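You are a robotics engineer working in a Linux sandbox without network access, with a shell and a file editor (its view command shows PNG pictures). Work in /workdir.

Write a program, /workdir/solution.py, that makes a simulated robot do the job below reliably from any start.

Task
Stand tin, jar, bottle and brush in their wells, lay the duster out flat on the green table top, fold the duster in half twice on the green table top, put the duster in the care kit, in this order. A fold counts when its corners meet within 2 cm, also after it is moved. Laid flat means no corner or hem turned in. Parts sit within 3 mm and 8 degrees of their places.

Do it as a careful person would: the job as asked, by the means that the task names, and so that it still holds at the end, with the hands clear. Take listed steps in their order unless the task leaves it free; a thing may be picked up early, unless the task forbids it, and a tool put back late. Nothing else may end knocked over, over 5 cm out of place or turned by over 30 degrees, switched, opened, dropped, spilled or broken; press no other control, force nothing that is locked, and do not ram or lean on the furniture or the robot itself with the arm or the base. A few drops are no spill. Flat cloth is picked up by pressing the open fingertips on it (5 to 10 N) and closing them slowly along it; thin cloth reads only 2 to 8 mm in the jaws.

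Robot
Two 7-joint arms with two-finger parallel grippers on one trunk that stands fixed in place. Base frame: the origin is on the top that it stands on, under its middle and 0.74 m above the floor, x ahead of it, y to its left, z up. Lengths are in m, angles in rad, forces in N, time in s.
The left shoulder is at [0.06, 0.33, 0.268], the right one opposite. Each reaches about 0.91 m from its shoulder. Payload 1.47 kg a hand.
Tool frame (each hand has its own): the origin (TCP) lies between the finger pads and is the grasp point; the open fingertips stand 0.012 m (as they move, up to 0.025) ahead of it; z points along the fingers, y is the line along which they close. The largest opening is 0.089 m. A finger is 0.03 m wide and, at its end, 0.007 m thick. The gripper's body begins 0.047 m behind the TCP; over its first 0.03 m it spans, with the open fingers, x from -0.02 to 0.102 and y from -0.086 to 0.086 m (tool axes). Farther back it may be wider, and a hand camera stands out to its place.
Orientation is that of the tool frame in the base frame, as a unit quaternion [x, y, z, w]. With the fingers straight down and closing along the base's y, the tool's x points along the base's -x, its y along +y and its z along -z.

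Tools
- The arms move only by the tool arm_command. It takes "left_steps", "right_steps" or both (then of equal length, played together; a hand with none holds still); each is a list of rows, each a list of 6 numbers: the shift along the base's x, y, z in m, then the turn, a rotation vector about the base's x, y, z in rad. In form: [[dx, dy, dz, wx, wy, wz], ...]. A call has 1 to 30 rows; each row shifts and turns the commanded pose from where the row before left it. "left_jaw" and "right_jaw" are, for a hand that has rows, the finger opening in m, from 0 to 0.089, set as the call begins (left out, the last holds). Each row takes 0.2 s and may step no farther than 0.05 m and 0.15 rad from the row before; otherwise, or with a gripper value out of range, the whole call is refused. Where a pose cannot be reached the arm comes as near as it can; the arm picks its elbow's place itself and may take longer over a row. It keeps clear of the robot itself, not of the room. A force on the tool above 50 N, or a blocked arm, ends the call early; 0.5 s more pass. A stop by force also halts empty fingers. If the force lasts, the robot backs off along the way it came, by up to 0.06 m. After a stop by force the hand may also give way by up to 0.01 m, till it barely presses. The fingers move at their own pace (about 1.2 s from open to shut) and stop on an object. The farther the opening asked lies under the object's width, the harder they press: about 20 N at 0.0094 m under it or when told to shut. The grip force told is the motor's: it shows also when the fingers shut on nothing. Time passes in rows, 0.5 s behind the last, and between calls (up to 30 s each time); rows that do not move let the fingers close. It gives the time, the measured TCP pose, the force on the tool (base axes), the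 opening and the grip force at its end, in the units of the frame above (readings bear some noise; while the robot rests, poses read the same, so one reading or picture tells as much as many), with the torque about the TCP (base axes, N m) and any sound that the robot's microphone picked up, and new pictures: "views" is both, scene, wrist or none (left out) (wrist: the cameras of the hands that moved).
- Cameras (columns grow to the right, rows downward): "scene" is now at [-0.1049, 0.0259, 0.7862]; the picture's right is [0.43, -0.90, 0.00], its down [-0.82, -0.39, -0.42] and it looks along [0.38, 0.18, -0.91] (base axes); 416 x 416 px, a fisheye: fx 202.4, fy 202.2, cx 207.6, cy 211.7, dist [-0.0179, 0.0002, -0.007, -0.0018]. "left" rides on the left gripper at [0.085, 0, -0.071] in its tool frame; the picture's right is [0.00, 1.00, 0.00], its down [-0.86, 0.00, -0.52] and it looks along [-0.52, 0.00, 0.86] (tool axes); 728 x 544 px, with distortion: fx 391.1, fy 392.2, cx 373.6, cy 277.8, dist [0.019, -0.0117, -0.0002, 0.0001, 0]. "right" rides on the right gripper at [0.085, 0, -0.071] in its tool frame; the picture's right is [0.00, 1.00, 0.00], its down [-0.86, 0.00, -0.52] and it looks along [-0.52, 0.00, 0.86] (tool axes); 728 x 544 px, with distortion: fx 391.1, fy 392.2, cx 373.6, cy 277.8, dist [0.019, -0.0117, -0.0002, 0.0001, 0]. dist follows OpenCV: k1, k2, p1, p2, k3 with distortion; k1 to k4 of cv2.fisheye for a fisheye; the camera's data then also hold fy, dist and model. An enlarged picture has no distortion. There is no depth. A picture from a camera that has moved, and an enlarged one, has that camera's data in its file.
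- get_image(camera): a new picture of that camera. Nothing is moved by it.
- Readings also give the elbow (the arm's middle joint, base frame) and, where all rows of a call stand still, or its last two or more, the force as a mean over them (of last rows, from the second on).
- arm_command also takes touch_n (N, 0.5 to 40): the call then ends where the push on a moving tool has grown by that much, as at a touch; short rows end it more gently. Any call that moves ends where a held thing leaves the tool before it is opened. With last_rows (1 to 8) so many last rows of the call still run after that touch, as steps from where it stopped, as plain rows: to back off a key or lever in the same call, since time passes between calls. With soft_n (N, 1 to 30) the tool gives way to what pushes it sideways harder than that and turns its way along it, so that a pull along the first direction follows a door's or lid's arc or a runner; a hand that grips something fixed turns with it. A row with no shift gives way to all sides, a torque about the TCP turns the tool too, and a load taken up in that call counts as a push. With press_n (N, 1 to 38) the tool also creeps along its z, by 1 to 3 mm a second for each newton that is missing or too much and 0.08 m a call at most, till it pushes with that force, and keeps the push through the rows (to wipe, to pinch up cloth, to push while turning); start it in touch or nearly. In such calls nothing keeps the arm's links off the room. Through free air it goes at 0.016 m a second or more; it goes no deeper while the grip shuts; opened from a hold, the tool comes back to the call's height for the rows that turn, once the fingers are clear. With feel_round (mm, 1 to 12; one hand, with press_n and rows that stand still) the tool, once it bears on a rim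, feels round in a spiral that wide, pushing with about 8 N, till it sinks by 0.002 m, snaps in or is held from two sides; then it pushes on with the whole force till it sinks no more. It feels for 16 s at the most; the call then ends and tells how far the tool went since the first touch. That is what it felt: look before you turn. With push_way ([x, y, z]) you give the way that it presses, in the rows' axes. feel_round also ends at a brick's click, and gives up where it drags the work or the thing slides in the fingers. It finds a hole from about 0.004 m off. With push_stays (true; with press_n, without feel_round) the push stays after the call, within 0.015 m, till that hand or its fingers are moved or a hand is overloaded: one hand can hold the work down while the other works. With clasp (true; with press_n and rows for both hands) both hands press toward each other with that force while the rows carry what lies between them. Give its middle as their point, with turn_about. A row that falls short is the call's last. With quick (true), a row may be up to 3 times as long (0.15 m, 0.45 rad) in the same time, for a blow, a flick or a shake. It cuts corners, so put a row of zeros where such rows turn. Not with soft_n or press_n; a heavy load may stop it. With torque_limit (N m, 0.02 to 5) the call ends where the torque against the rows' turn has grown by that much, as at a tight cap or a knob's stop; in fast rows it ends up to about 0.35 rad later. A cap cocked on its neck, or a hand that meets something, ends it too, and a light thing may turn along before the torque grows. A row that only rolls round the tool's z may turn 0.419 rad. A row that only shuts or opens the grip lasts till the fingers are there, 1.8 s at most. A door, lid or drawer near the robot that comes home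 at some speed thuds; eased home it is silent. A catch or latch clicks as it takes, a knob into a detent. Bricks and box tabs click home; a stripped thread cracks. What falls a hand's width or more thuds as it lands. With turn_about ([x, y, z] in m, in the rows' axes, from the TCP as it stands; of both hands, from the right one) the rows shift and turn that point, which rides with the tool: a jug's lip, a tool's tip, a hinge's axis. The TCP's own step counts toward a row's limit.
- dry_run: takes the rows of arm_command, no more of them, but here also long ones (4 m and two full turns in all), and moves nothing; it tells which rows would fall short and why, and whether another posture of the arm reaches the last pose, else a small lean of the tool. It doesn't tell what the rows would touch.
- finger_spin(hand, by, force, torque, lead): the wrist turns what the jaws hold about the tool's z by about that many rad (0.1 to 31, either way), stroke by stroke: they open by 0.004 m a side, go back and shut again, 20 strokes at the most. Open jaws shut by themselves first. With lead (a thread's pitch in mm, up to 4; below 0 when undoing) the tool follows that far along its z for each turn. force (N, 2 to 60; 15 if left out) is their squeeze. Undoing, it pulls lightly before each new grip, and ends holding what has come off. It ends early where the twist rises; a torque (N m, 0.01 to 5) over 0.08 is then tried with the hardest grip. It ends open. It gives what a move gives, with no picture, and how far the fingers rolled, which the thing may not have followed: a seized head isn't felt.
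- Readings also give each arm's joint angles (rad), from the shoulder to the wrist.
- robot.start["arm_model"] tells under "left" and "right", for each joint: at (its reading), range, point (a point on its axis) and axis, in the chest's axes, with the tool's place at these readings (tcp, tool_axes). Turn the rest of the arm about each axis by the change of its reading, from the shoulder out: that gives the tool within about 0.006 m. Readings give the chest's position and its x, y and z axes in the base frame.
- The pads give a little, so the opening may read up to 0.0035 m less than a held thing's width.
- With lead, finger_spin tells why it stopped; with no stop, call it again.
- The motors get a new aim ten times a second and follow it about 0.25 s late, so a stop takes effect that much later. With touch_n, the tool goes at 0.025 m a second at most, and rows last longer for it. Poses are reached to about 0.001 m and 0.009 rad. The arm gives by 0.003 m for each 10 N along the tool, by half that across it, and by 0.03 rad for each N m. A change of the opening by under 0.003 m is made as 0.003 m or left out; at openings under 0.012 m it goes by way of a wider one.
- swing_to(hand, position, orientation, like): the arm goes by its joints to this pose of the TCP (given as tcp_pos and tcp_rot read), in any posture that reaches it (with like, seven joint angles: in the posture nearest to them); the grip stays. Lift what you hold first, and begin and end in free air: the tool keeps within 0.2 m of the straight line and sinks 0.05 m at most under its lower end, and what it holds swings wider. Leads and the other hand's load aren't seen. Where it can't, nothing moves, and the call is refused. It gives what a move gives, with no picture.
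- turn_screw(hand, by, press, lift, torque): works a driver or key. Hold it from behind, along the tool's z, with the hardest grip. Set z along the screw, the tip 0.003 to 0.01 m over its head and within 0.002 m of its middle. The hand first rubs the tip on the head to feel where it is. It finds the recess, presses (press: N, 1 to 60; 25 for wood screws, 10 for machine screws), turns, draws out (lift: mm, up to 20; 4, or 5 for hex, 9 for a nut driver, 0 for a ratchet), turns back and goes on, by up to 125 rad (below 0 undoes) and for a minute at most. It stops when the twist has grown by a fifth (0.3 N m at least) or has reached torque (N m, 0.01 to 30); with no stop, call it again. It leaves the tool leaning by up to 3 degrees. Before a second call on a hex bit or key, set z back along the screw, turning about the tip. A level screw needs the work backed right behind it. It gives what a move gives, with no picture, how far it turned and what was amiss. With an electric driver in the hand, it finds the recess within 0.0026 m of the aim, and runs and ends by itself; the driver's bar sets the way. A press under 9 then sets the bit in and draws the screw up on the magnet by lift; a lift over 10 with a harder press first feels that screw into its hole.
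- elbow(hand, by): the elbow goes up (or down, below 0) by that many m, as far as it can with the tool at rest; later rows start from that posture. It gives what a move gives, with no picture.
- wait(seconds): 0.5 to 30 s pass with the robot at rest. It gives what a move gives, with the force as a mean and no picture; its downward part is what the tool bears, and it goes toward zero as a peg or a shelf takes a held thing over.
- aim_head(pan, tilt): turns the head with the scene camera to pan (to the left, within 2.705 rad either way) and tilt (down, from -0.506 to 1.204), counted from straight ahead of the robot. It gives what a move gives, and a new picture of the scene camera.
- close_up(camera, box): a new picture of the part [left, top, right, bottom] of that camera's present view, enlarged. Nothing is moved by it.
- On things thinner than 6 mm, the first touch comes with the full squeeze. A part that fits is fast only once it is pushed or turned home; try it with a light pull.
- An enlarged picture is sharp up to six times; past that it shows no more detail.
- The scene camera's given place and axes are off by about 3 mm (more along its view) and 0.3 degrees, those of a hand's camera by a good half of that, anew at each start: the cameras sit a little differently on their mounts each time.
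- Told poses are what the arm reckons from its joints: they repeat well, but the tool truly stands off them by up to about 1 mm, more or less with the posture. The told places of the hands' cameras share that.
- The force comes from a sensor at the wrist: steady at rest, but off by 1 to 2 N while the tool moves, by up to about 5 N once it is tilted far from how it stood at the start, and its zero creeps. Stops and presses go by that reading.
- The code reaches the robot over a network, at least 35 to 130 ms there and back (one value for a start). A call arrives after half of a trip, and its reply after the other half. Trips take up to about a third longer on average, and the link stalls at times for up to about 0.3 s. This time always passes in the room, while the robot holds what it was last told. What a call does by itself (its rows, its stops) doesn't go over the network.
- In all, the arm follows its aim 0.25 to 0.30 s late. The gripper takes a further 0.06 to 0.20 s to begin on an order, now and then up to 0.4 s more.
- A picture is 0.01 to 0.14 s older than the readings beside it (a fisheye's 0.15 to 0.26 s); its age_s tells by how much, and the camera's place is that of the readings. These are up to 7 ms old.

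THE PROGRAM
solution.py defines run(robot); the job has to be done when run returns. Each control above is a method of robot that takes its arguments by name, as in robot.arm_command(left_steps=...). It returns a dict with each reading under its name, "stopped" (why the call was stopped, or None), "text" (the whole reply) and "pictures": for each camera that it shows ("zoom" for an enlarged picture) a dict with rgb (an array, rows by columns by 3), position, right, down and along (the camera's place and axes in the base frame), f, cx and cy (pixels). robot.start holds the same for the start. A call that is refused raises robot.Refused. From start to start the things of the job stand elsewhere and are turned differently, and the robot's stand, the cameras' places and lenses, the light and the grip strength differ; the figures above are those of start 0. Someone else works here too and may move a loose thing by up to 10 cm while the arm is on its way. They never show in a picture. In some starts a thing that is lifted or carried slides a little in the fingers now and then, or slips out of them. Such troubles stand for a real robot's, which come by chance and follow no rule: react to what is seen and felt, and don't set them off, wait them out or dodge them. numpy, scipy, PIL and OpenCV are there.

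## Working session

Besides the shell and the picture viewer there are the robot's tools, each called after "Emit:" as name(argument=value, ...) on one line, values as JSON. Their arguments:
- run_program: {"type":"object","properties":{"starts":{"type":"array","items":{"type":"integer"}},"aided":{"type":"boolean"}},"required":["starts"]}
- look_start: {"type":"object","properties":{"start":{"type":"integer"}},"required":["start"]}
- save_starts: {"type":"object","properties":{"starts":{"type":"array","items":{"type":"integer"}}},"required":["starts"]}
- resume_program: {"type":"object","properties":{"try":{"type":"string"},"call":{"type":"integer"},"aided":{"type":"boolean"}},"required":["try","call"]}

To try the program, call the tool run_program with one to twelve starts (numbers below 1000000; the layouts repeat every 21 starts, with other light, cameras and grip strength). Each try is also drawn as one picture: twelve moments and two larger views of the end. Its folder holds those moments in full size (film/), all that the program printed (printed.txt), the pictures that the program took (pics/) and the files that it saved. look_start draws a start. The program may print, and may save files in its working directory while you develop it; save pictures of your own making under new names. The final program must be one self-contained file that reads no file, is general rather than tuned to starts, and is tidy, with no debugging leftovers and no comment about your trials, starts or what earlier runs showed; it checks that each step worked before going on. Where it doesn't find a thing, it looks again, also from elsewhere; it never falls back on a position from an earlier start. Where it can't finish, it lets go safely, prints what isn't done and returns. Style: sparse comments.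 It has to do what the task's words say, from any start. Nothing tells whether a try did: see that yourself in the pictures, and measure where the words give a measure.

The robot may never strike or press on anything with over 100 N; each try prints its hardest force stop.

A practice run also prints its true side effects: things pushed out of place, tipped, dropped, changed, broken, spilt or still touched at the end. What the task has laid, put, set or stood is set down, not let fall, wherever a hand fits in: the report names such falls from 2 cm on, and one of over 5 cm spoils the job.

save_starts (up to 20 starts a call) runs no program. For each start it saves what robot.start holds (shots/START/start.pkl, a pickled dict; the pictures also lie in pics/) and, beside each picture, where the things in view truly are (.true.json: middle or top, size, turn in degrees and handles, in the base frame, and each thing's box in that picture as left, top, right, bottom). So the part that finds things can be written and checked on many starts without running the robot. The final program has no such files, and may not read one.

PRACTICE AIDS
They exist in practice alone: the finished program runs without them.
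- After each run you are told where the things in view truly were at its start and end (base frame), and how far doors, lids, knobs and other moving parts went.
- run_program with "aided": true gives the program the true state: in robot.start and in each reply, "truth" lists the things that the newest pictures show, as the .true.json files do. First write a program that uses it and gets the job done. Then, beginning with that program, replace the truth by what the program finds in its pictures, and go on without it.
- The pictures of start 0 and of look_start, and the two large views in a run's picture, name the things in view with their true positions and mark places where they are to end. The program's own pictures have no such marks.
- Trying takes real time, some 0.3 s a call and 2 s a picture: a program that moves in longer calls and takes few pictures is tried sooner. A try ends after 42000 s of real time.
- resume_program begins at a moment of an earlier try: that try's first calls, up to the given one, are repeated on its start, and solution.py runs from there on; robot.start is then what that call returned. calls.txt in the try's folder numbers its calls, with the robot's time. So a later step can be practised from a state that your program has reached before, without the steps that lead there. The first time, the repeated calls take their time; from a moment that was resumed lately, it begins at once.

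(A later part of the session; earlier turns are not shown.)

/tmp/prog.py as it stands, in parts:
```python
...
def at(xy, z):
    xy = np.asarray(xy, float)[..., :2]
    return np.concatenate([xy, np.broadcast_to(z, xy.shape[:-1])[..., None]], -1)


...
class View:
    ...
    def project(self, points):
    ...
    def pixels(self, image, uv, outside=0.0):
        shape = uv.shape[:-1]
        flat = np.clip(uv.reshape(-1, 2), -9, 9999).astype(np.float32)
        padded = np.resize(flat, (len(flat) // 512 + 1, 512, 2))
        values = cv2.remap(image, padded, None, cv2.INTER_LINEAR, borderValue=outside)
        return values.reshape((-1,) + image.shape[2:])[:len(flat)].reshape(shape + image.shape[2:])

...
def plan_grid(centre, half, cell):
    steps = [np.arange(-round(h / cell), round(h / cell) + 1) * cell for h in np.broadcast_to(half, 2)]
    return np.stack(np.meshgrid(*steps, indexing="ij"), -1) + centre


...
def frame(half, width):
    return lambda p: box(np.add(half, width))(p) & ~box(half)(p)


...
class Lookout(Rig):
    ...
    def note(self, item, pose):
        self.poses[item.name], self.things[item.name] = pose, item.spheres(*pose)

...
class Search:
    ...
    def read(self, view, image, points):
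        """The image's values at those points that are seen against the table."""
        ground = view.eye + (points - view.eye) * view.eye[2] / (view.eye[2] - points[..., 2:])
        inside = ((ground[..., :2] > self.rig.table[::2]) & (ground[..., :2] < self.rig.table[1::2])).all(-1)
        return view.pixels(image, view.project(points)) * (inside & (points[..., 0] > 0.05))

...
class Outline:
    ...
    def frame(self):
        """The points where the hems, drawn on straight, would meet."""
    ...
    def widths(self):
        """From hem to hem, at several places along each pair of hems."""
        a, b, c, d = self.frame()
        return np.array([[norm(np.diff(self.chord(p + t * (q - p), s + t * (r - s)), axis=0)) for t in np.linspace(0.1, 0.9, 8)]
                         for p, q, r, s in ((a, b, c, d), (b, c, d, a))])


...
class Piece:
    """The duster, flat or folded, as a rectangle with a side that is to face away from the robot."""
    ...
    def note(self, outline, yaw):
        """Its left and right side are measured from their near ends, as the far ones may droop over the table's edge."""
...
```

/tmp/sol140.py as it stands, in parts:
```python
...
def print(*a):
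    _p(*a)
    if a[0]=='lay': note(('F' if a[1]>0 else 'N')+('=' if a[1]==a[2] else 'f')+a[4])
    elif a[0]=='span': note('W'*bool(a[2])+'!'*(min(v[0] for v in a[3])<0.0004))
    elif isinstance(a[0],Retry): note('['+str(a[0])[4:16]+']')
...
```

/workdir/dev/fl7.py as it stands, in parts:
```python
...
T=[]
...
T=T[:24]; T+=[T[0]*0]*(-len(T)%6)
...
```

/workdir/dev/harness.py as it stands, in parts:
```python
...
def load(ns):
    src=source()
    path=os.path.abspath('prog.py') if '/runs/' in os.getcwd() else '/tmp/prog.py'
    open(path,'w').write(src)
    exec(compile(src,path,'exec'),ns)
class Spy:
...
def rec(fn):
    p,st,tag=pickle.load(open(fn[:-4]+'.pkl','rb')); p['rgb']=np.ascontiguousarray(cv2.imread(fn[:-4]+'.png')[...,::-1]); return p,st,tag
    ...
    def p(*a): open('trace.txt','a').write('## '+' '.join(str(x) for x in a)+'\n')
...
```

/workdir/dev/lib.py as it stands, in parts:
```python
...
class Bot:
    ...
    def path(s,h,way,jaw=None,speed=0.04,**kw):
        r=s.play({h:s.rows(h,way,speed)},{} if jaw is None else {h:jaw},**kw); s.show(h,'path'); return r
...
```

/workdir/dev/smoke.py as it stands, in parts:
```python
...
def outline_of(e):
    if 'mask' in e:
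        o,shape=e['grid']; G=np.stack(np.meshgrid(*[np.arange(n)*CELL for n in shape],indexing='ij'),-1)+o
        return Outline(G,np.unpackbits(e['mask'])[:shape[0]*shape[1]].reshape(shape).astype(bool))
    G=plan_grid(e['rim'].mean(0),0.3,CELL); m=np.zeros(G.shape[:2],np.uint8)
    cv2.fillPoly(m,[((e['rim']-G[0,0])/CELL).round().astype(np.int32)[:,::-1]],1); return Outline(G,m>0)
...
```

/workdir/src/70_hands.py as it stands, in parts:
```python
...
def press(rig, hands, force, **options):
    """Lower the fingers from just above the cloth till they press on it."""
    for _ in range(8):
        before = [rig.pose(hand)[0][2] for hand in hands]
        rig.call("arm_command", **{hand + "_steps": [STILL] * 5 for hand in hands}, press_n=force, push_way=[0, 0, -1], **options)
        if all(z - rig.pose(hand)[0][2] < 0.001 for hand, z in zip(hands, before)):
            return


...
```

```bash
cd /workdir && cat dev/be.py; python dev/be.py 140 2>&1 | cut -c1-220 | head -120
```

```text
exec(open('/workdir/dev/smoke.py').read().split("if __name__")[0])
import re
for n,a,b in ((168,742,815),(172,705,770),(174,371,440),(175,696,765),(177,1009,1087),(178,916,999),(173,428,500)):
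    d=f'/workdir/runs/140_start{n}'; L=pickle.load(open(d+'/log.pkl','rb')); P=None; print(n)
    for e in L:
        if a<=e['n']<=b:
            o=outline_of(e)
            if P is None: P=Piece(None,o,-np.pi/2*(n==173))
            else: P.note(o,0.0)
            ends=P.middles+P.ways*0.289/2; C=np.array(e['truth']['own_corners']); C=C[np.argsort(-C[:,0])]; C=np.r_[C[:2][np.argsort(-C[:2,1])],C[2:][np.argsort(-C[2:,1])]]
            print('  ',e['n'],'jut',((ends[:,0]-0.5995)*1000).round(),'y',round(ends[:,1].mean()*1000),'yaw',round(wrap(angle_of(ends[0]-ends[1])-np.pi/2),3),'ways',[round(angle_of(w),3) for w in P.ways],str((C*1000).round().astype(int).tolist()).replace(' ',''))
168
   742 jut [-30. -20.] y 134 yaw 0.033 ways [0.006, 0.015] [[572,276,1],[577,-9,1],[280,275,9],[294,-16,1]]
   754 jut [22.  3.] y 95 yaw -0.066 ways [-0.067, -0.1] [[616,240,-11],[604,-49,-3],[333,259,9],[318,-24,1]]
   766 jut [27. 12.] y 90 yaw -0.052 ways [-0.056, -0.095] [[617,236,-13],[605,-52,-12],[338,251,9],[327,-31,1]]
   776 jut [28. 14.] y 90 yaw -0.049 ways [-0.055, -0.088] [[616,237,-13],[607,-51,-13],[337,251,9],[327,-31,1]]
   788 jut [29. 14.] y 92 yaw -0.05 ways [-0.051, -0.083] [[616,237,-13],[607,-50,-13],[337,251,9],[328,-32,1]]
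   798 jut [27. 15.] y 92 yaw -0.044 ways [-0.053, -0.083] [[616,237,-12],[607,-50,-13],[337,251,9],[328,-32,1]]
   808 jut [26. 15.] y 92 yaw -0.041 ways [-0.053, -0.081] [[616,237,-11],[607,-49,-13],[336,251,9],[328,-32,1]]
   810 jut [28. 14.] y 92 yaw -0.049 ways [-0.05, -0.08] [[616,237,-11],[607,-49,-13],[336,251,9],[328,-32,1]]
172
   705 jut [-30. -21.] y 141 yaw 0.032 ways [0.033, 0.069] [[571,283,2],[579,1,1],[282,271,1],[294,-17,5]]
   717 jut [21.  5.] y 89 yaw -0.056 ways [-0.055, -0.041] [[619,233,-8],[589,-38,1],[333,247,1],[320,-39,6]]
   727 jut [25. 10.] y 88 yaw -0.049 ways [-0.036, -0.027] [[619,231,-10],[596,-41,1],[336,241,1],[326,-45,6]]
   737 jut [24. 11.] y 87 yaw -0.043 ways [-0.04, -0.03] [[619,230,-9],[597,-41,1],[337,241,1],[327,-46,6]]
   749 jut [26. 12.] y 87 yaw -0.048 ways [-0.038, -0.021] [[618,231,-6],[598,-42,1],[337,240,1],[327,-47,5]]
   759 jut [25. 11.] y 87 yaw -0.05 ways [-0.038, -0.02] [[619,230,-8],[598,-42,1],[337,240,1],[327,-47,6]]
   769 jut [25. 12.] y 85 yaw -0.045 ways [-0.04, -0.032] [[620,229,-10],[598,-43,1],[338,239,1],[327,-47,6]]
174
   371 jut [-27. -24.] y 132 yaw 0.007 ways [0.038, 0.022] [[572,276,6],[570,-9,1],[286,257,6],[286,-14,11]]
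   381 jut [20.  9.] y 102 yaw -0.035 ways [0.001, -0.034] [[622,246,-3],[604,-42,-1],[331,243,6],[321,-31,11]]
   392 jut [26. 19.] y 101 yaw -0.025 ways [0.022, -0.011] [[623,245,-10],[605,-41,-14],[336,236,6],[331,-38,11]]
   404 jut [26. 18.] y 99 yaw -0.028 ways [0.018, -0.012] [[623,243,-13],[605,-42,-14],[337,235,6],[331,-40,11]]
   421 jut [26. 19.] y 99 yaw -0.024 ways [0.016, -0.01] [[623,243,-13],[604,-43,-14],[337,235,6],[331,-40,11]]
   433 jut [26. 20.] y 99 yaw -0.018 ways [0.018, -0.01] [[623,242,-16],[604,-43,-15],[337,235,6],[332,-40,11]]
175
   696 jut [-30. -22.] y 132 yaw 0.026 ways [0.036, -0.013] [[569,270,1],[573,-14,8],[281,272,9],[301,-16,1]]
   707 jut [18.  2.] y 120 yaw -0.056 ways [-0.005, -0.056] [[611,259,-11],[607,-28,7],[329,274,10],[323,-13,1]]
   719 jut [26. 13.] y 117 yaw -0.046 ways [0.011, -0.055] [[611,256,-15],[620,-30,6],[336,268,10],[334,-17,1]]
   729 jut [26. 14.] y 117 yaw -0.042 ways [0.018, -0.051] [[611,256,-16],[623,-29,4],[336,267,10],[336,-19,1]]
   741 jut [26. 14.] y 118 yaw -0.042 ways [0.018, -0.048] [[611,256,-17],[623,-29,4],[337,267,10],[337,-19,1]]
   753 jut [28. 17.] y 116 yaw -0.039 ways [0.02, -0.046] [[609,253,-19],[625,-30,2],[338,265,10],[339,-20,1]]
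   763 jut [28. 18.] y 116 yaw -0.034 ways [0.017, -0.046] [[609,253,-19],[625,-30,2],[338,265,10],[339,-20,1]]
   765 jut [27. 17.] y 116 yaw -0.034 ways [0.019, -0.046] [[609,253,-19],[625,-30,2],[338,265,10],[339,-20,1]]
177
   1009 jut [-46.  13.] y 169 yaw 0.207 ways [0.172, 0.187] [[554,296,3],[606,26,4],[270,257,5],[333,-18,18]]
   1021 jut [20.  7.] y 100 yaw -0.046 ways [-0.084, -0.073] [[611,230,-14],[601,-46,6],[335,263,5],[325,-18,17]]
   1035 jut [29.  7.] y 92 yaw -0.076 ways [-0.094, -0.095] [[603,223,-25],[608,-53,-1],[343,259,6],[328,-20,18]]
   1049 jut [30. 10.] y 90 yaw -0.069 ways [-0.094, -0.092] [[604,224,-26],[610,-54,-4],[345,257,6],[331,-22,19]]
   1063 jut [31. 13.] y 93 yaw -0.064 ways [-0.083, -0.083] [[604,226,-26],[611,-52,-8],[346,256,6],[333,-23,19]]
   1075 jut [32. 13.] y 91 yaw -0.067 ways [-0.083, -0.081] [[604,226,-26],[611,-52,-9],[347,256,6],[333,-23,19]]
   1085 jut [32. 13.] y 91 yaw -0.065 ways [-0.082, -0.083] [[604,225,-26],[612,-52,-8],[347,256,6],[333,-23,19]]
178
   916 jut [ -7. -26.] y 117 yaw -0.064 ways [-0.121, -0.133] [[594,261,4],[572,-25,8],[306,293,1],[288,9,2]]
   929 jut [26.  3.] y 93 yaw -0.079 ways [-0.093, -0.112] [[614,241,-6],[611,-50,5],[336,260,1],[319,-22,3]]
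   943 jut [30. 11.] y 90 yaw -0.066 ways [-0.082, -0.106] [[614,239,-7],[616,-51,-7],[339,255,1],[325,-27,3]]
   957 jut [30. 11.] y 92 yaw -0.064 ways [-0.078, -0.098] [[614,239,-7],[617,-50,-7],[339,255,1],[326,-28,3]]
   971 jut [32. 13.] y 90 yaw -0.065 ways [-0.08, -0.1] [[613,238,-7],[618,-51,-8],[340,254,1],[327,-29,3]]
   984 jut [32. 13.] y 91 yaw -0.063 ways [-0.072, -0.094] [[613,239,-7],[619,-50,-8],[341,253,1],[328,-30,3]]
   998 jut [31. 13.] y 90 yaw -0.064 ways [-0.075, -0.098] [[613,238,-7],[619,-51,-8],[341,253,1],[328,-30,3]]
173
   428 jut [-131. -275.] y 42 yaw -1.526 ways [-1.54, -1.583] [[331,332,1],[330,325,16],[324,36,1],[324,34,3]]
   439 jut [31. 19.] y 158 yaw -0.079 ways [-0.016, -0.037] [[621,87,-9],[614,87,-15],[325,98,1],[333,97,17]]
   449 jut [10. 21.] y 160 yaw 0.075 ways [0.068, 0.031] [[624,89,-7],[616,89,-15],[335,80,17],[326,80,1]]
   459 jut [28. 21.] y 162 yaw -0.043 ways [0.01, -0.023] [[620,89,-7],[613,89,-13],[335,97,16],[328,97,1]]
   469 jut [26. 17.] y 161 yaw -0.06 ways [0.033, 0.001] [[621,89,-3],[615,88,-11],[322,89,1],[330,88,17]]
   479 jut [ 3. 19.] y 159 yaw 0.112 ways [0.101, 0.067] [[624,88,-4],[617,87,-14],[334,69,17],[326,69,1]]
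   489 jut [31. 22.] y 160 yaw -0.057 ways [0.001, -0.034] [[620,88,-10],[613,88,-15],[329,98,1],[336,97,16]]
   494 jut [32. 22.] y 161 yaw -0.066 ways [0.002, -0.032] [[620,88,-10],[613,88,-15],[329,98,1],[336,97,16]]
```

```bash
cd /workdir && cat dev/be2.py; python dev/be2.py 140 2>&1 | cut -c1-260 | head -40
```

```text
exec(open('/workdir/dev/smoke.py').read().split("if __name__")[0])
import re
mm=lambda v:str((np.array(v)*1000).round().astype(int).tolist()).replace(' ','')
for d in sorted(glob.glob('/workdir/runs/'+sys.argv[1]+'_*')):
    L=pickle.load(open(d+'/log.pkl','rb')) if os.path.exists(d+'/log.pkl') else []; T=open(d+'/trace.txt').read().split('\n')
    for k,e in enumerate(L):
        if e.get('stage')=='flat': o=outline_of(e); P=Piece(None,o,0.0); side=np.median(o.widths()); C0=np.array(e['truth']['own_corners'])
        if e.get('stage')=='strip':
            b=[x for x in L[:k] if x['area']>0.85*SIDE**2][-1]; P.note(outline_of(b),0.0); C=np.array(b['truth']['own_corners']); A=np.array(e['truth']['own_corners']); edge=0.5995 if b['table'][1]>0.57 else 0.5495
            I=np.argsort(-C[:,0]); I=np.r_[I[:2][np.argsort(-C[I[:2],1])],I[2:][np.argsort(-C[I[2:],1])]]
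            ops=[re.findall(r'o=([\d.]+)/',l) for l in T if l.startswith('[') and b['n']<int(l[1:].split()[0])<e['n'] and ' L n=' in l and ' R n=' in l]
            print(d[-3:],b['n'],e['n'],'len',mm(P.lengths[:,0]),mm(side),'jut',mm((P.middles+P.ways*side/2)[:,0]-edge),'far',mm((C[I[:2]]-[edge,0,0])[:,::2]),'z0',mm(C0[I,2]),'err',mm(A[I[:2]]-A[I[2:]]),'nearmove',mm(A[I[2:]]-C[I[2:]]),' '.join('/'.join(f'{float(v)*1000:.1f}' for v in o) for o in ops[1:-1]))
168 347 376 len [281,288] 286 jut [24,13] far [[15,1],[20,-7]] z0 [4,1,1,1] err [[23,5,2],[-6,-2,5]] nearmove [[-3,-1,0],[-4,-1,0]] 1.6/1.6 1.6/1.6 1.6/1.6
168 946 974 len [291,285] 288 jut [26,15] far [[14,-10],[8,-13]] z0 [1,1,9,1] err [[33,-45,0],[99,10,17]] nearmove [[-26,9,0],[25,3,0]] 1.6/0.8 1.6/0.0 1.6/0.0
169 584 609 len [279,281] 282 jut [18,16] far [[22,-3],[21,-1]] z0 [11,1,16,6] err [[3,1,1],[6,-4,-5]] nearmove [[-7,7,-10],[-14,0,1]] 1.5/1.5 1.5/1.5 1.5/1.5
171 332 356 len [286,286] 287 jut [25,18] far [[24,-5],[11,12]] z0 [1,13,1,2] err [[0,7,6],[11,4,7]] nearmove [[1,0,0],[-9,-1,-1]] 1.6/1.6 1.6/1.6 1.6/1.6
171 966 996 len [280,294] 287 jut [20,16] far [[21,7],[20,-5]] z0 [6,7,1,6] err [[-1,1,1],[7,-1,2]] nearmove [[-3,0,0],[-8,1,1]] 1.6/1.6 1.6/1.6 1.6/1.6
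173 400 428 len [277,289] 289 jut [17,15] far [[13,-6],[19,2]] z0 [1,6,1,1] err [[-1,-7,15],[0,-2,2]] nearmove [[-4,1,0],[-3,0,0]] 1.6/1.6 1.6/1.6 1.6/1.6
174 531 554 len [288,285] 284 jut [25,19] far [[20,-21],[11,-15]] z0 [6,1,6,11] err [[-14,-2,-3],[25,-3,16]] nearmove [[5,-1,-2],[-16,1,0]] 1.7/2.1 1.7/2.1 1.7/2.1
174 1049 1076 len [283,285] 283 jut [23,15] far [[16,-18],[10,-6]] z0 [1,1,5,1] err [[8,8,7],[11,10,13]] nearmove [[-6,1,-3],[-1,-1,0]] 1.7/1.7 1.7/1.7 1.7/1.7
175 870 895 len [278,293] 287 jut [16,17] far [[18,-5],[10,-8]] z0 [7,1,1,7] err [[-1,-6,3],[18,1,10]] nearmove [[-2,7,0],[-8,-1,0]] 1.5/1.5 1.5/1.5 1.5/1.5
176 533 560 len [279,289] 287 jut [19,18] far [[8,7],[10,-14]] z0 [10,6,8,1] err [[44,-29,-2],[91,-1,8]] nearmove [[-40,1,-2],[21,5,0]] 1.6/1.6 1.6/0.0 1.6/0.0
177 466 492 len [290,288] 289 jut [19,16] far [[13,-3],[16,-3]] z0 [1,11,1,1] err [[12,-1,3],[0,3,1]] nearmove [[-10,1,2],[-1,-1,0]] 1.6/1.6 1.6/1.6 1.6/1.6
178 412 443 len [281,294] 285 jut [19,13] far [[18,-2],[13,-5]] z0 [1,1,10,21] err [[9,-1,6],[3,-6,3]] nearmove [[-18,3,-6],[-6,-7,-11]] 1.5/1.5 1.5/1.5 1.5/1.5
```

```bash
cd /workdir && cat dev/fl7.py | head -30; cat > /tmp/s1.py <<'E'
exec(open('/workdir/dev/smoke.py').read().split("if __name__")[0])
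from harness import rec
d='/workdir/runs/140_start173'; L=pickle.load(open(d+'/log.pkl','rb')); T=[]
for e in L:
    if 439<=e['n']<=489:
        o=outline_of(e); p,st,_=rec(d+'/'+e['pic']); v=View(p); g=plan_grid([0.48,0.16],[0.19,0.12],0.0008)
        im=v.pixels(p['rgb'],v.project(at(g,0.003))).copy()
        for q in o.frame(): cv2.circle(im,tuple(((q-g[0,0])/0.0008)[::-1].round().astype(int).tolist()),4,(255,0,0),1)
        T.append(im[::-1,::-1])
cv2.imwrite('/workdir/viz/m.png',np.hstack(T)[...,::-1])
E
python /tmp/s1.py
```

```text
exec(open('/workdir/dev/fl3.py').read().replace("if __name__=='__main__':","if 0:"))
T=[]
for a in sys.argv[1:]:
    n,lo,hi=a.split(':'); d=glob.glob(f'/workdir/runs/1[4-9]*_start{n}')[-1]
    T+=[tile(d,e,0,320) for e in pickle.load(open(d+'/log.pkl','rb')) if int(lo)<=e['n']<=int(hi)]
T=T[:24]; T+=[T[0]*0]*(-len(T)%6)
cv2.imwrite('/workdir/viz/m.png',np.vstack([np.hstack(T[i:i+6]) for i in range(0,len(T),6)]))
```

View /workdir/viz/m.png

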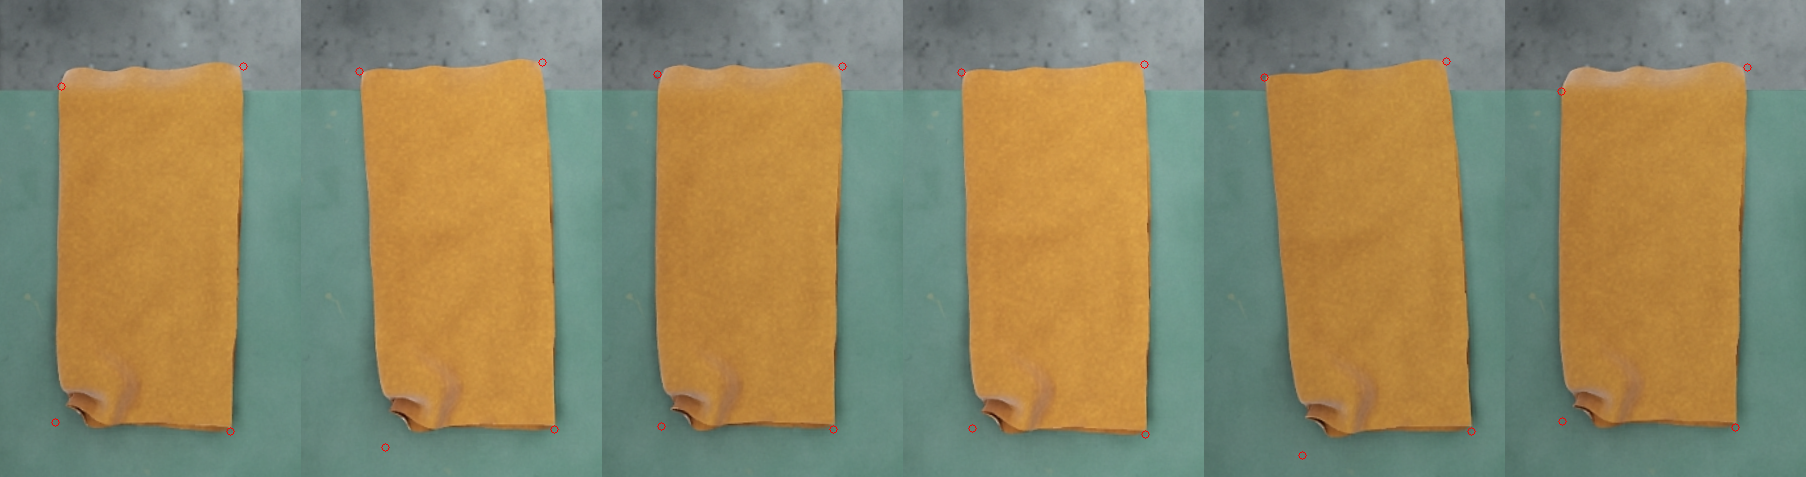

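```bash
cd /workdir && cat > dev/be3.py <<'E'
exec(open('/workdir/dev/smoke.py').read().split("if __name__")[0])
mm=lambda v:str((np.array(v)*1000).round().astype(int).tolist()).replace(' ','')
for d in sorted(glob.glob('/workdir/runs/'+sys.argv[1]+'_*')):
    L=pickle.load(open(d+'/log.pkl','rb')) if os.path.exists(d+'/log.pkl') else []; P=None; s=''
    for k,e in enumerate(L):
        st=e.get('stage')
        if st in('flat','strip','packet'):
            if P: print(s)
            o=outline_of(e); P=Piece(None,o,0.0 if st=='flat' else -np.pi/2)
            if st=='flat': side=np.median(o.widths())
            ln=side/2 if st=='packet' else side; s=f'{d[-3:]} {e["n"]} {st}:'
        elif P and st is None and 0.84<e['area']/P.area<1.1 and ('F=' not in L[k-1]['note'] and 'N=' not in L[k-1]['note']): P.note(outline_of(e),0.0)
        else:
            if P: print(s)
            P=None; continue
        edge=0.5995 if e['table'][1]>0.57 else 0.5495; ends=P.middles+P.ways*ln/2
        s+=f" {mm(ends[:,0]-edge)}y{mm(ends[:,1].mean())}w{mm(P.yaw)}"
    if P: print(s)
E
python dev/be3.py 140 | cut -c1-250
```

```text
168 304 flat: [-11,-33]y120w-103 [23,8]y93w-58 [23,8]y92w-57 [26,13]y92w-47 [24,13]y91w-48
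168 376 strip: [-134,-280]y-40w-1627 [18,10]y102w10 [21,17]y99w60
168 423 packet: [-134,-284]y7w-1654 [-129,-136]y71w-109
168 742 flat: [-30,-21]y134w10 [22,3]y95w-83 [27,12]y90w-75 [28,14]y90w-72 [28,14]y92w-67 [27,14]y92w-68 [26,14]y92w-67 [28,14]y92w-65 [-13,-26]y134w-66
168 891 flat: [-34,-24]y135w25 [22,4]y94w-69 [25,11]y91w-65 [25,14]y93w-56 [26,14]y91w-59 [26,15]y92w-55
168 974 strip: [-65,-247]y-20w-1366 [1,37]y136w74 [36,57]y118w-95
169 561 flat: [-38,6]y176w222 [11,12]y144w54 [18,16]y141w34
169 609 strip: [-135,-276]y-10w-1613 [25,11]y133w4 [72,73]y156w61
171 285 flat: [-59,-58]y128w29 [19,13]y92w7 [23,16]y89w7 [24,17]y88w6 [25,18]y88w9
171 356 strip: [-136,-276]y-61w-1629 [21,18]y97w-22
171 400 packet: [-121,-269]y28w-1543 [17,21]y101w45
171 943 flat: [-12,-27]y126w-7 [18,12]y90w-14 [20,16]y89w-6
171 996 strip: [-134,-282]y-57w-1613 [15,17]y97w-1
171 1035 packet: [-119,-267]y28w-1465 [16,19]y100w89
172 705 flat: [-29,-20]y141w51 [22,6]y89w-48 [26,12]y88w-32 [25,12]y87w-35 [27,13]y87w-30 [27,12]y87w-29 [27,13]y85w-36 [26,13]y85w-35 [-12,-10]y125w1
172 909 flat: [-38,-20]y138w53 [22,5]y90w-58 [24,12]y88w-49 [25,13]y88w-49 [27,14]y86w-49 [26,14]y87w-49 [27,13]y87w-47 [26,12]y87w-48
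172 1100 flat: [-66,0]y167w250 [21,2]y91w-35 [28,9]y88w-21 [29,11]y86w-22 [30,13]y86w-15 [31,13]y86w-15 [30,13]y86w-14
173 378 flat: [-64,-9]y221w202 [11,10]y181w-9 [17,15]y179w-14
173 428 strip: [-131,-275]y42w-1561 [31,19]y158w-26 [10,21]y160w49 [28,21]y162w-7 [26,17]y161w17 [3,19]y159w84 [31,22]y160w-16 [32,22]y161w-15 [93,75]y184w-32
174 371 flat: [-29,-27]y132w30 [17,7]y102w-16 [24,17]y101w5 [24,16]y99w3 [24,17]y99w3 [24,18]y99w4 [26,17]y98w3 [25,17]y98w2 [26,19]y98w2 [25,19]y98w5 [25,19]y98w3 [25,20]y98w4 [25,19]y99w7 [25,19]y98w7
174 554 strip: [-140,-282]y-54w-1619 [19,7]y79w-40 [70,75]y140w17
174 1027 flat: [-60,-7]y155w201 [18,9]y102w-21 [23,15]y99w-21
174 1076 strip: [-130,-271]y-38w-1598 [23,16]y98w-10
174 1121 packet: [-124,-269]y28w-1573 [17,22]y102w18
175 696 flat: [-31,-24]y132w11 [17,1]y120w-31 [25,11]y117w-22 [25,13]y117w-17 [25,13]y118w-15 [27,16]y116w-13 [26,17]y116w-14 [26,16]y116w-13 [-9,-18]y116w-49
175 850 flat: [-30,-29]y134w45 [9,13]y121w30 [16,17]y123w30
175 895 strip: [-134,-280]y-30w-1596 [16,13]y96w-14
175 934 packet: [-128,-284]y25w-1601
176 510 flat: [-7,-19]y180w-83 [16,14]y180w-34 [19,18]y180w-28
176 560 strip: [-64,-250]y67w-1316 [-14,32]y229w112 [42,54]y172w-110
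177 446 flat: [-13,-38]y118w-116 [18,13]y112w-34 [19,16]y111w-30
177 492 strip: [-128,-274]y-25w-1552 [20,20]y98w34
177 540 packet: [-128,-278]y20w-1636 [20,21]y101w-12
177 1009 flat: [-46,13]y169w179 [20,7]y100w-79 [29,7]y92w-95 [30,10]y90w-93 [31,13]y93w-83 [32,13]y91w-82 [32,13]y91w-82
178 400 flat: [-5,-60]y105w-262 [19,13]y94w-76
178 443 strip: [-129,-275]y-32w-1560 [19,15]y101w27
178 486 packet: [-135,-283]y26w-1680 [15,22]y102w20 [20,17]y99w-55
178 916 flat: [-7,-25]y117w-127 [26,4]y93w-103 [31,11]y90w-94 [30,12]y91w-88 [32,13]y90w-90 [32,14]y91w-83 [32,13]y90w-87
```

```bash
cd /workdir && cat > dev/zm.py <<'E'
exec(open('/workdir/dev/smoke.py').read().split("if __name__")[0])
from harness import rec
def cases(pat='1[2-9]*'):
    for f in sorted(glob.glob(f'/workdir/runs/{pat}/rec/*_zoom.png')):
        d=f.split('/rec')[0]; n=int(f.split('/')[-1].split('_')[0]); L=[e for e in pickle.load(open(d+'/log.pkl','rb')) if n-4<=e['n']<n and e.get('stage') in('packet','tray')]
        if L: yield d,L[-1],rec(f)[0]
def pairs(C): return round(cdist(C[:,:2],C[:,:2]).max()*1000),round(cdist(C,C).max()*1000)
if __name__=='__main__':
    T=[]
    for d,e,p in cases():
        C=np.array(e['truth']['own_corners']); v=View(p); g=plan_grid(C[:,:2].mean(0),0.036,0.0002); z=0.004+0.005*(e['stage']=='tray')
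        im=v.pixels(p['rgb'],v.project(at(g,z))).copy()
        for c in C:
            q=v.eye+(c-v.eye)*(z-v.eye[2])/(c[2]-v.eye[2]); cv2.circle(im,tuple(((q[:2]-g[0,0])/0.0002)[::-1].round().astype(int).tolist()),4,(0,0,255),1)
        im=np.ascontiguousarray(im[::-1,::-1]); cv2.putText(im,f"{d[-3:]} {e['stage']} {pairs(C)} z{(C[:,2]*1000).round().astype(int).tolist()}",(3,14),0,0.45,(255,255,255),1); T.append(im)
    T+=[T[0]*0]*(-len(T)%5)
    cv2.imwrite('/workdir/viz/m.png',np.vstack([np.hstack(T[i:i+5]) for i in range(0,len(T),5)])[...,::-1])
E
python dev/zm.py
```

```text
Traceback (most recent call last):
  File "/workdir/dev/zm.py", line 10, in <module>
    for d,e,p in cases():
                 ~~~~~^^
  File "/workdir/dev/zm.py", line 5, in cases
    d=f.split('/rec')[0]; n=int(f.split('/')[-1].split('_')[0]); L=[e for e in pickle.load(open(d+'/log.pkl','rb')) if n-4<=e['n']<n and e.get('stage') in('packet','tray')]
                                                                                           ~~~~^^^^^^^^^^^^^^^^^^^
FileNotFoundError: [Errno 2] No such file or directory: '/workdir/runs/133_start0/log.pkl'
```

View /workdir/viz/m.png

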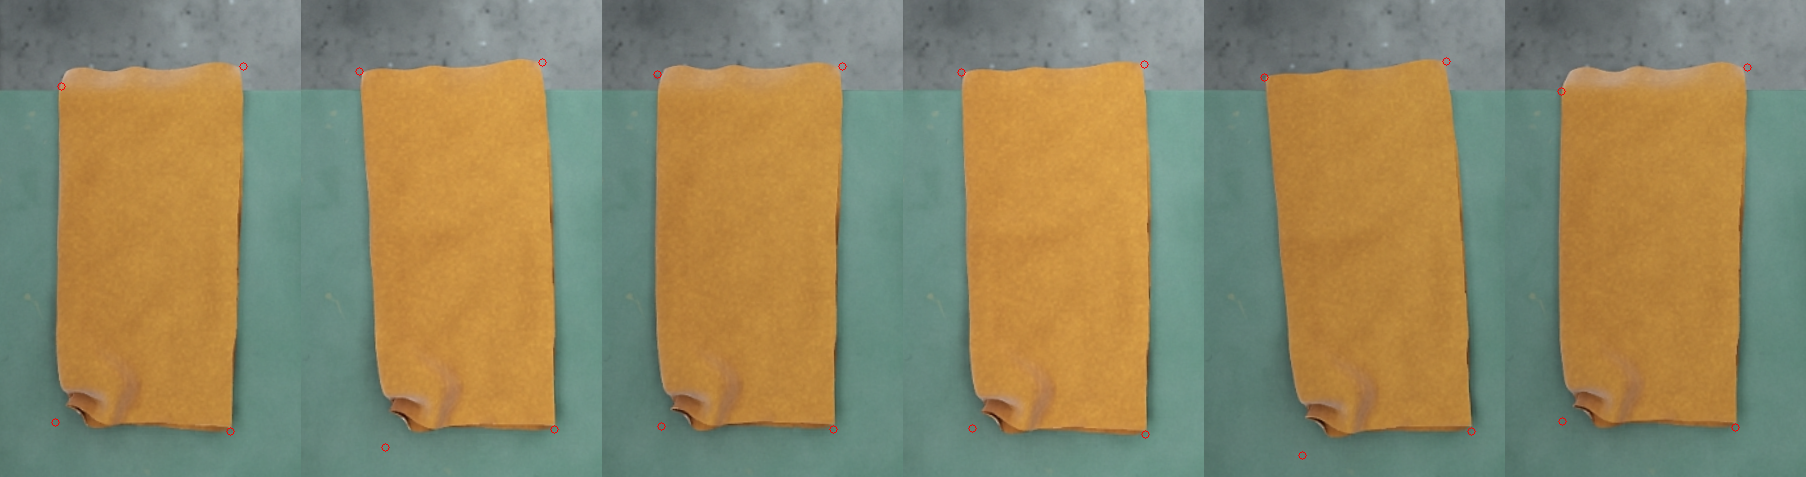

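```bash
cd /workdir && sed -i "s/pat='1\[2-9\]\*'/pat='1[4-9]*'/" dev/zm.py && python dev/zm.py
```

```text
(no output)
```

View /workdir/viz/m.png

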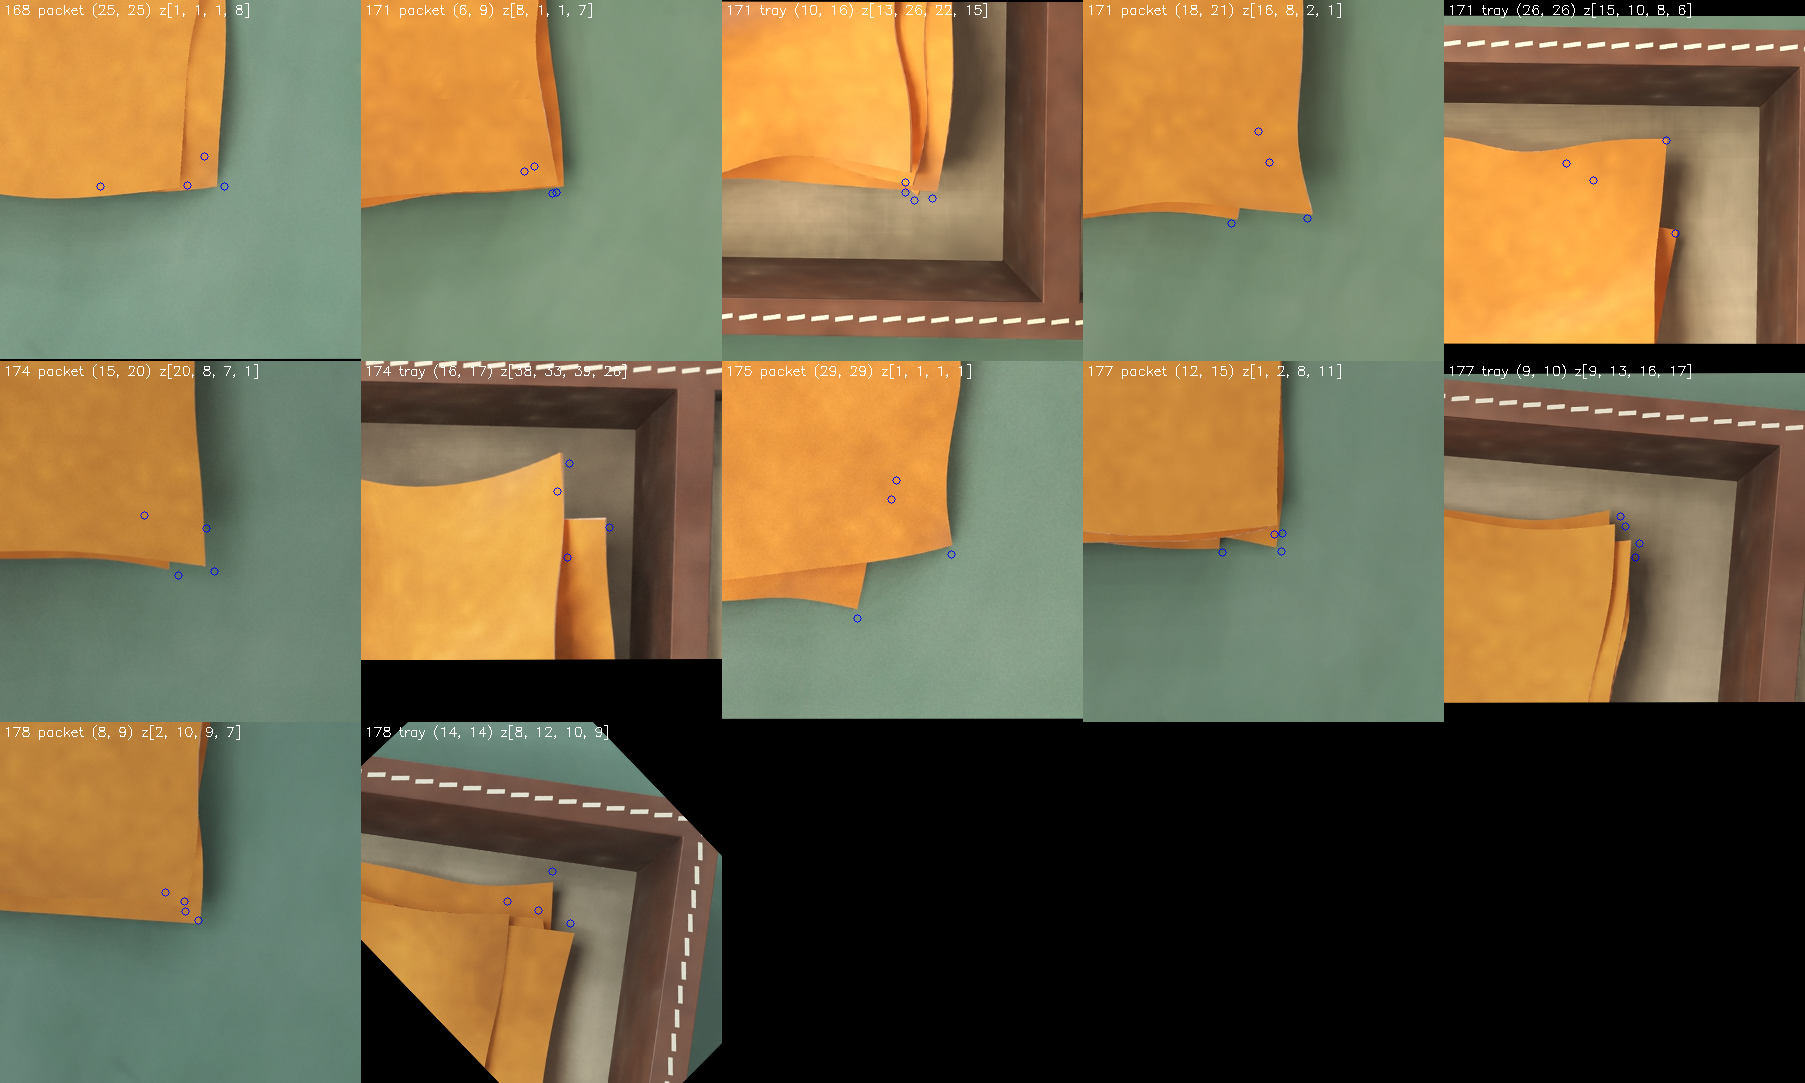

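```bash
cd /workdir && grep -v '^      q' runs/140_start171/trace.txt | grep -v '^      cloth' | awk '/^\[2(0[0-9]|[1-8][0-9]) /||/^##/' | sed -n '/^\[215 /,/^\[286 /p' | sed -E 's/F=\[[^]]*\]//g; s/push_way.: \[0, 0, -1\]//; s/arm_command/ac/' | cut -c1-170; tail -3 runs/140_start171/calls.txt | cut -c1-300
```

```text
[215 t=384.4 984s] ac {'left_jaw': 0.048, 'right_jaw': 0.048, 'press_n': 6, '} L n=3 p=[0.3186, 0.2288, 0.0265]  o=0.0488/0.1 R n=3 p=[0.3162, 0.0088, 0.0225]  o=0.0481/0
[216 t=386.0 988s] ac {'press_n': 4, '} L n=5 p=[0.2931, 0.2338, 0.0272]  o=0.0484/0.1 R n=5 p=[0.2908, 0.0036, 0.0232]  o=0.0475/0.7
[217 t=387.8 991s] ac {} L n=6 p=[0.2925, 0.2346, 0.1112]  o=0.0481/0.1 R n=6 p=[0.2893, 0.0022, 0.1062]  o=0.0475/0.1
[218 t=389.0 992s] ac {} R n=2 p=[0.2892, 0.0017, 0.1697]  o=0.0475/0.1
[219 t=393.5 995s] swing_to {} R n=0 p=[0.3303, -0.3847, 0.3304]  o=0.0475/0.0
[220 t=394.3 996s] ac {} R n=1 p=[0.33, -0.3848, 0.329]  o=0.0475/0.1
[221 t=396.8 997s] ac {'left_jaw': 0.089} L n=9 p=[0.3984, 0.1249, 0.3608]  o=0.0887/0.0
[222 t=None 998s] get_image {'camera': 'left'}
## look n=222 area 0.760 sides [268 208 280 180] 0.73 
## square_up n= 222
[223 t=399.5 1001s] ac {'left_jaw': 0.08} L n=1 p=[0.3979, 0.1258, 0.3548]  o=0.0799/0.1
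[224 t=400.6 1002s] elbow {'by': 0.0295} L n=0 p=[0.3977, 0.1252, 0.3544]  o=0.0799/0.0
[225 t=401.8 1003s] ac {} L n=3 p=[0.3969, 0.1259, 0.336]  o=0.0799/0.0
[226 t=402.6 1003s] ac {} L n=1 p=[0.3967, 0.126, 0.3299]  o=0.0799/0.1
[227 t=403.7 1004s] elbow {'by': 0.0306} L n=0 p=[0.3967, 0.1256, 0.33]  o=0.0799/0.0
[228 t=404.9 1005s] ac {} L n=3 p=[0.3954, 0.1262, 0.3113]  o=0.0799/0.2
[229 t=405.9 1005s] elbow {'by': 0.029} L n=0 p=[0.3959, 0.1267, 0.3118]  o=0.0799/0.0
[230 t=408.1 1007s] ac {} L n=7 p=[0.3937, 0.1278, 0.2699]  o=0.0799/0.0
[231 t=409.1 1007s] elbow {'by': 0.0289} L n=0 p=[0.3936, 0.1277, 0.2696]  o=0.0799/0.2
[232 t=411.0 1008s] ac {} L n=6 p=[0.392, 0.1288, 0.2322]  o=0.0799/0.1
[233 t=412.1 1009s] elbow {'by': 0.0306} L n=0 p=[0.3916, 0.1289, 0.2324]  o=0.0799/0.0
[234 t=413.5 1010s] ac {} L n=4 p=[0.3901, 0.1297, 0.1698]  o=0.0799/0.1
[235 t=414.9 1011s] ac {'left_jaw': 0.08} L n=3 p=[0.3904, 0.1293, 0.0755]  o=0.0799/0.0
[236 t=417.3 1012s] ac {'touch_n': 6} L n=5 p=[0.3908, 0.1296, 0.0317]  o=0.0799/0.1
[237 t=418.9 1014s] ac {'press_n': 5, '} L n=5 p=[0.3904, 0.1298, 0.0258]  o=0.0799/0.0
[238 t=420.5 1016s] ac {'press_n': 5, '} L n=5 p=[0.3903, 0.1294, 0.0171]  o=0.0799/0.1
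[239 t=422.2 1019s] ac {'press_n': 5, '} L n=5 p=[0.3907, 0.1293, 0.0167]  o=0.0805/1.3
[240 t=423.4 1022s] ac {'press_n': 5, '} L n=3 p=[0.3946, 0.1589, 0.0165]  o=0.0808/1.9
[241 t=428.5 1035s] ac {'press_n': 5, '} L n=22 p=[0.3949, 0.1608, 0.0164]  o=0.0808/1.6
[242 t=433.0 1046s] ac {'press_n': 5, '} L n=19 p=[0.3947, 0.1606, 0.0164]  o=0.0808/2.0
[243 t=433.8 1048s] ac {'press_n': 5, '} L n=1 p=[0.3943, 0.1601, 0.0166]  o=0.0805/1.1
[244 t=434.6 1050s] ac {'press_n': 5, '} L n=1 p=[0.3939, 0.1596, 0.0165]  o=0.0808/2.0
[245 t=435.8 1052s] elbow {'by': -0.0266} L n=0 p=[0.3941, 0.1598, 0.0165]  o=0.0808/1.6
[246 t=436.6 1054s] ac {'press_n': 5, '} L n=1 p=[0.3941, 0.1601, 0.0167]  o=0.0805/1.1
[247 t=437.9 1057s] ac {'press_n': 5, '} L n=3 p=[0.4045, 0.1354, 0.0167]  o=0.0805/1.5
[248 t=439.3 1060s] ac {} L n=4 p=[0.4037, 0.135, 0.0748]  o=0.0799/0.1
[249 t=441.6 1061s] ac {'left_jaw': 0.089} L n=8 p=[0.3553, 0.135, 0.3601]  o=0.0887/0.1
[250 t=None 1062s] get_image {'camera': 'left'}
## look n=250 area 0.687 sides [157 281 168 262] 0.66 
[251 t=446.4 1067s] swing_to {} L n=0 p=[0.318, 0.2304, 0.1699]  o=0.0887/0.1
[252 t=447.8 1068s] ac {'left_jaw': 0.046} L n=1 p=[0.3182, 0.2303, 0.17]  o=0.0464/0.1
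[253 t=452.3 1071s] swing_to {} R n=0 p=[0.3435, -0.1005, 0.1696]  o=0.0475/0.0
[254 t=453.2 1072s] ac {'right_jaw': 0.046} R n=1 p=[0.3444, -0.1015, 0.1705]  o=0.0475/0.0
[255 t=454.8 1073s] ac {'left_jaw': 0.046, 'right_jaw': 0.046} L n=4 p=[0.3183, 0.2302, 0.0862]  o=0.0464/0.0 R n=4 p=[0.3433, 0.0186, 0.0836]  o=0.0475/0.1
## lay -1.0 -1.0 -0.15 -9
[256 t=455.9 1074s] elbow {'by': -0.0258} L n=0 p=[0.3182, 0.2303, 0.0866]  o=0.0464/0.0
[257 t=458.7 1076s] ac {'touch_n': 6} L n=6 p=[0.3181, 0.2301, 0.0354]  o=0.0464/0.2 R n=6 p=[0.3433, 0.0183, 0.0313]  o=0.0475/0.1
[258 t=460.9 1081s] ac {'press_n': 8.0, '} L n=5 p=[0.3194, 0.2301, 0.0278]  o=0.0468/1.5 R n=5 p=[0.3451, 0.0198, 0.0234]  o=0.0468/0.9
[259 t=462.6 1090s] ac {'press_n': 8.0, '} L n=5 p=[0.3195, 0.2302, 0.0279]  o=0.0464/0.4 R n=5 p=[0.3451, 0.0198, 0.0234]  o=0.0468/0.5
[260 t=465.6 1100s] ac {'left_jaw': 0.005, 'right_jaw': 0.005, 'press_n': 8.0, '} L n=5 p=[0.3198, 0.2298, 0.0293]  o=0.0049/0.6 R n=5 p=[0.3453, 0.0199, 0.0251]  o=0.004
[261 t=467.4 1108s] ac {'left_jaw': 0.0, 'right_jaw': 0.0, 'press_n': 8.0, '} L n=4 p=[0.3194, 0.2291, 0.0293]  o=0.0016/21.5 R n=4 p=[0.3451, 0.0202, 0.0249]  o=0.0023/2
## pinched n= 261 [0.0016, 0.0023]
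[262 t=471.9 1126s] ac {} L n=15 p=[0.478, 0.2152, 0.3106]  o=0.0016/22.0 R n=15 p=[0.4804, 0.0231, 0.3108]  o=0.0023/21.7
[263 t=473.1 1130s] elbow {'by': -0.0197} L n=0 p=[0.4782, 0.2151, 0.3108]  o=0.0016/21.6
[264 t=474.0 1133s] ac {} L n=1 p=[0.5074, 0.2142, 0.3193]  o=0.0016/22.0 R n=1 p=[0.5067, 0.025, 0.3213]  o=0.0023/21.9
[265 t=475.1 1137s] elbow {'by': -0.0195} L n=0 p=[0.5069, 0.2143, 0.3193]  o=0.0016/21.3
[266 t=476.0 1141s] ac {} L n=1 p=[0.5343, 0.214, 0.3246]  o=0.0016/22.0 R n=1 p=[0.5323, 0.0241, 0.3262]  o=0.0023/21.1
[267 t=477.6 1147s] ac {} L n=1 p=[0.5348, 0.2116, 0.3252]  o=0.0016/22.4 R n=1 p=[0.5318, 0.0264, 0.3263]  o=0.0023/21.8
[268 t=478.5 1150s] ac {} L n=1 p=[0.5354, 0.2164, 0.3252]  o=0.0016/21.2 R n=1 p=[0.5324, 0.0217, 0.3263]  o=0.0023/22.4
[269 t=479.3 1153s] ac {} L n=1 p=[0.5354, 0.2202, 0.3247]  o=0.0016/21.5 R n=1 p=[0.532, 0.0174, 0.3263]  o=0.0023/22.0
[270 t=480.2 1155s] ac {} L n=1 p=[0.5354, 0.2233, 0.3247]  o=0.0016/22.1 R n=1 p=[0.532, 0.0143, 0.3261]  o=0.0023/21.9
## span 0.214 True [(0.0016, 22.1), (0.0023, 21.9)]
[271 t=485.3 1175s] ac {} L n=21 p=[0.3342, 0.2224, 0.0367]  o=0.0016/21.9 R n=21 p=[0.3295, 0.0131, 0.0326]  o=0.0023/21.8
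[272 t=486.9 1181s] ac {'press_n': 6, '} L n=5 p=[0.3347, 0.2224, 0.031]  o=0.0016/22.1 R n=5 p=[0.331, 0.0134, 0.025]  o=0.0023/21.9
[273 t=488.5 1187s] ac {'press_n': 6, '} L n=5 p=[0.3353, 0.2219, 0.0289]  o=0.0016/22.2 R n=5 p=[0.331, 0.0134, 0.025]  o=0.0023/22.0
[274 t=490.2 1193s] ac {'press_n': 6, '} L n=5 p=[0.3352, 0.2219, 0.0289]  o=0.0016/22.1 R n=5 p=[0.3312, 0.0134, 0.025]  o=0.0023/22.0
[275 t=491.8 1197s] ac {'left_jaw': 0.012, 'right_jaw': 0.012, 'press_n': 6, '} L n=3 p=[0.3321, 0.2252, 0.0293]  o=0.0115/0.0 R n=3 p=[0.3278, 0.01, 0.0257]  o=0.0121/0.
[276 t=493.4 1201s] ac {'left_jaw': 0.024, 'right_jaw': 0.024, 'press_n': 6, '} L n=3 p=[0.328, 0.2296, 0.0292]  o=0.0236/0.1 R n=3 p=[0.3243, 0.0061, 0.0256]  o=0.0245/0
[277 t=495.1 1204s] ac {'left_jaw': 0.036, 'right_jaw': 0.036, 'press_n': 6, '} L n=3 p=[0.3236, 0.2344, 0.0286]  o=0.0356/0.1 R n=3 p=[0.3201, 0.002, 0.0249]  o=0.0364/0
[278 t=496.7 1208s] ac {'left_jaw': 0.048, 'right_jaw': 0.048, 'press_n': 6, '} L n=3 p=[0.3185, 0.2387, 0.0273]  o=0.0475/0.0 R n=3 p=[0.3164, -0.0014, 0.0234]  o=0.0488
[279 t=498.3 1212s] ac {'press_n': 4, '} L n=5 p=[0.293, 0.2431, 0.0271]  o=0.0481/0.7 R n=5 p=[0.2901, -0.0073, 0.0236]  o=0.0484/0.5
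[280 t=500.2 1215s] ac {} L n=6 p=[0.292, 0.2451, 0.1115]  o=0.0475/0.1 R n=6 p=[0.2885, -0.0084, 0.107]  o=0.0484/0.0
[281 t=501.3 1216s] ac {} R n=2 p=[0.2885, -0.0088, 0.1695]  o=0.0484/0.0
[282 t=505.9 1219s] swing_to {} R n=0 p=[0.3299, -0.3853, 0.3299]  o=0.0484/0.1
[283 t=506.8 1219s] ac {} R n=1 p=[0.33, -0.3853, 0.3296]  o=0.0484/0.1
[284 t=511.5 1222s] ac {'left_jaw': 0.089} L n=20 p=[0.349, 0.1464, 0.36]  o=0.0887/0.2
[285 t=None 1223s] get_image {'camera': 'left'}
## look n=285 area 0.993 sides [286 286 279 277] 0.93 (array([-1.,  5.,  1.,  5.]), array([284., 285.]), array([293., 288.]))
## FLAT n= 285 1223
## fold n= 285
[286 t=516.9 1230s] ac {'left_jaw': 0.08} L n=4 p=[0.4371, 0.1338, 0.233]  o=0.0799/0.1
1091 2228.7 s arm_command
1092 2229.9 s arm_command
1093 2231.9 s arm_command
```

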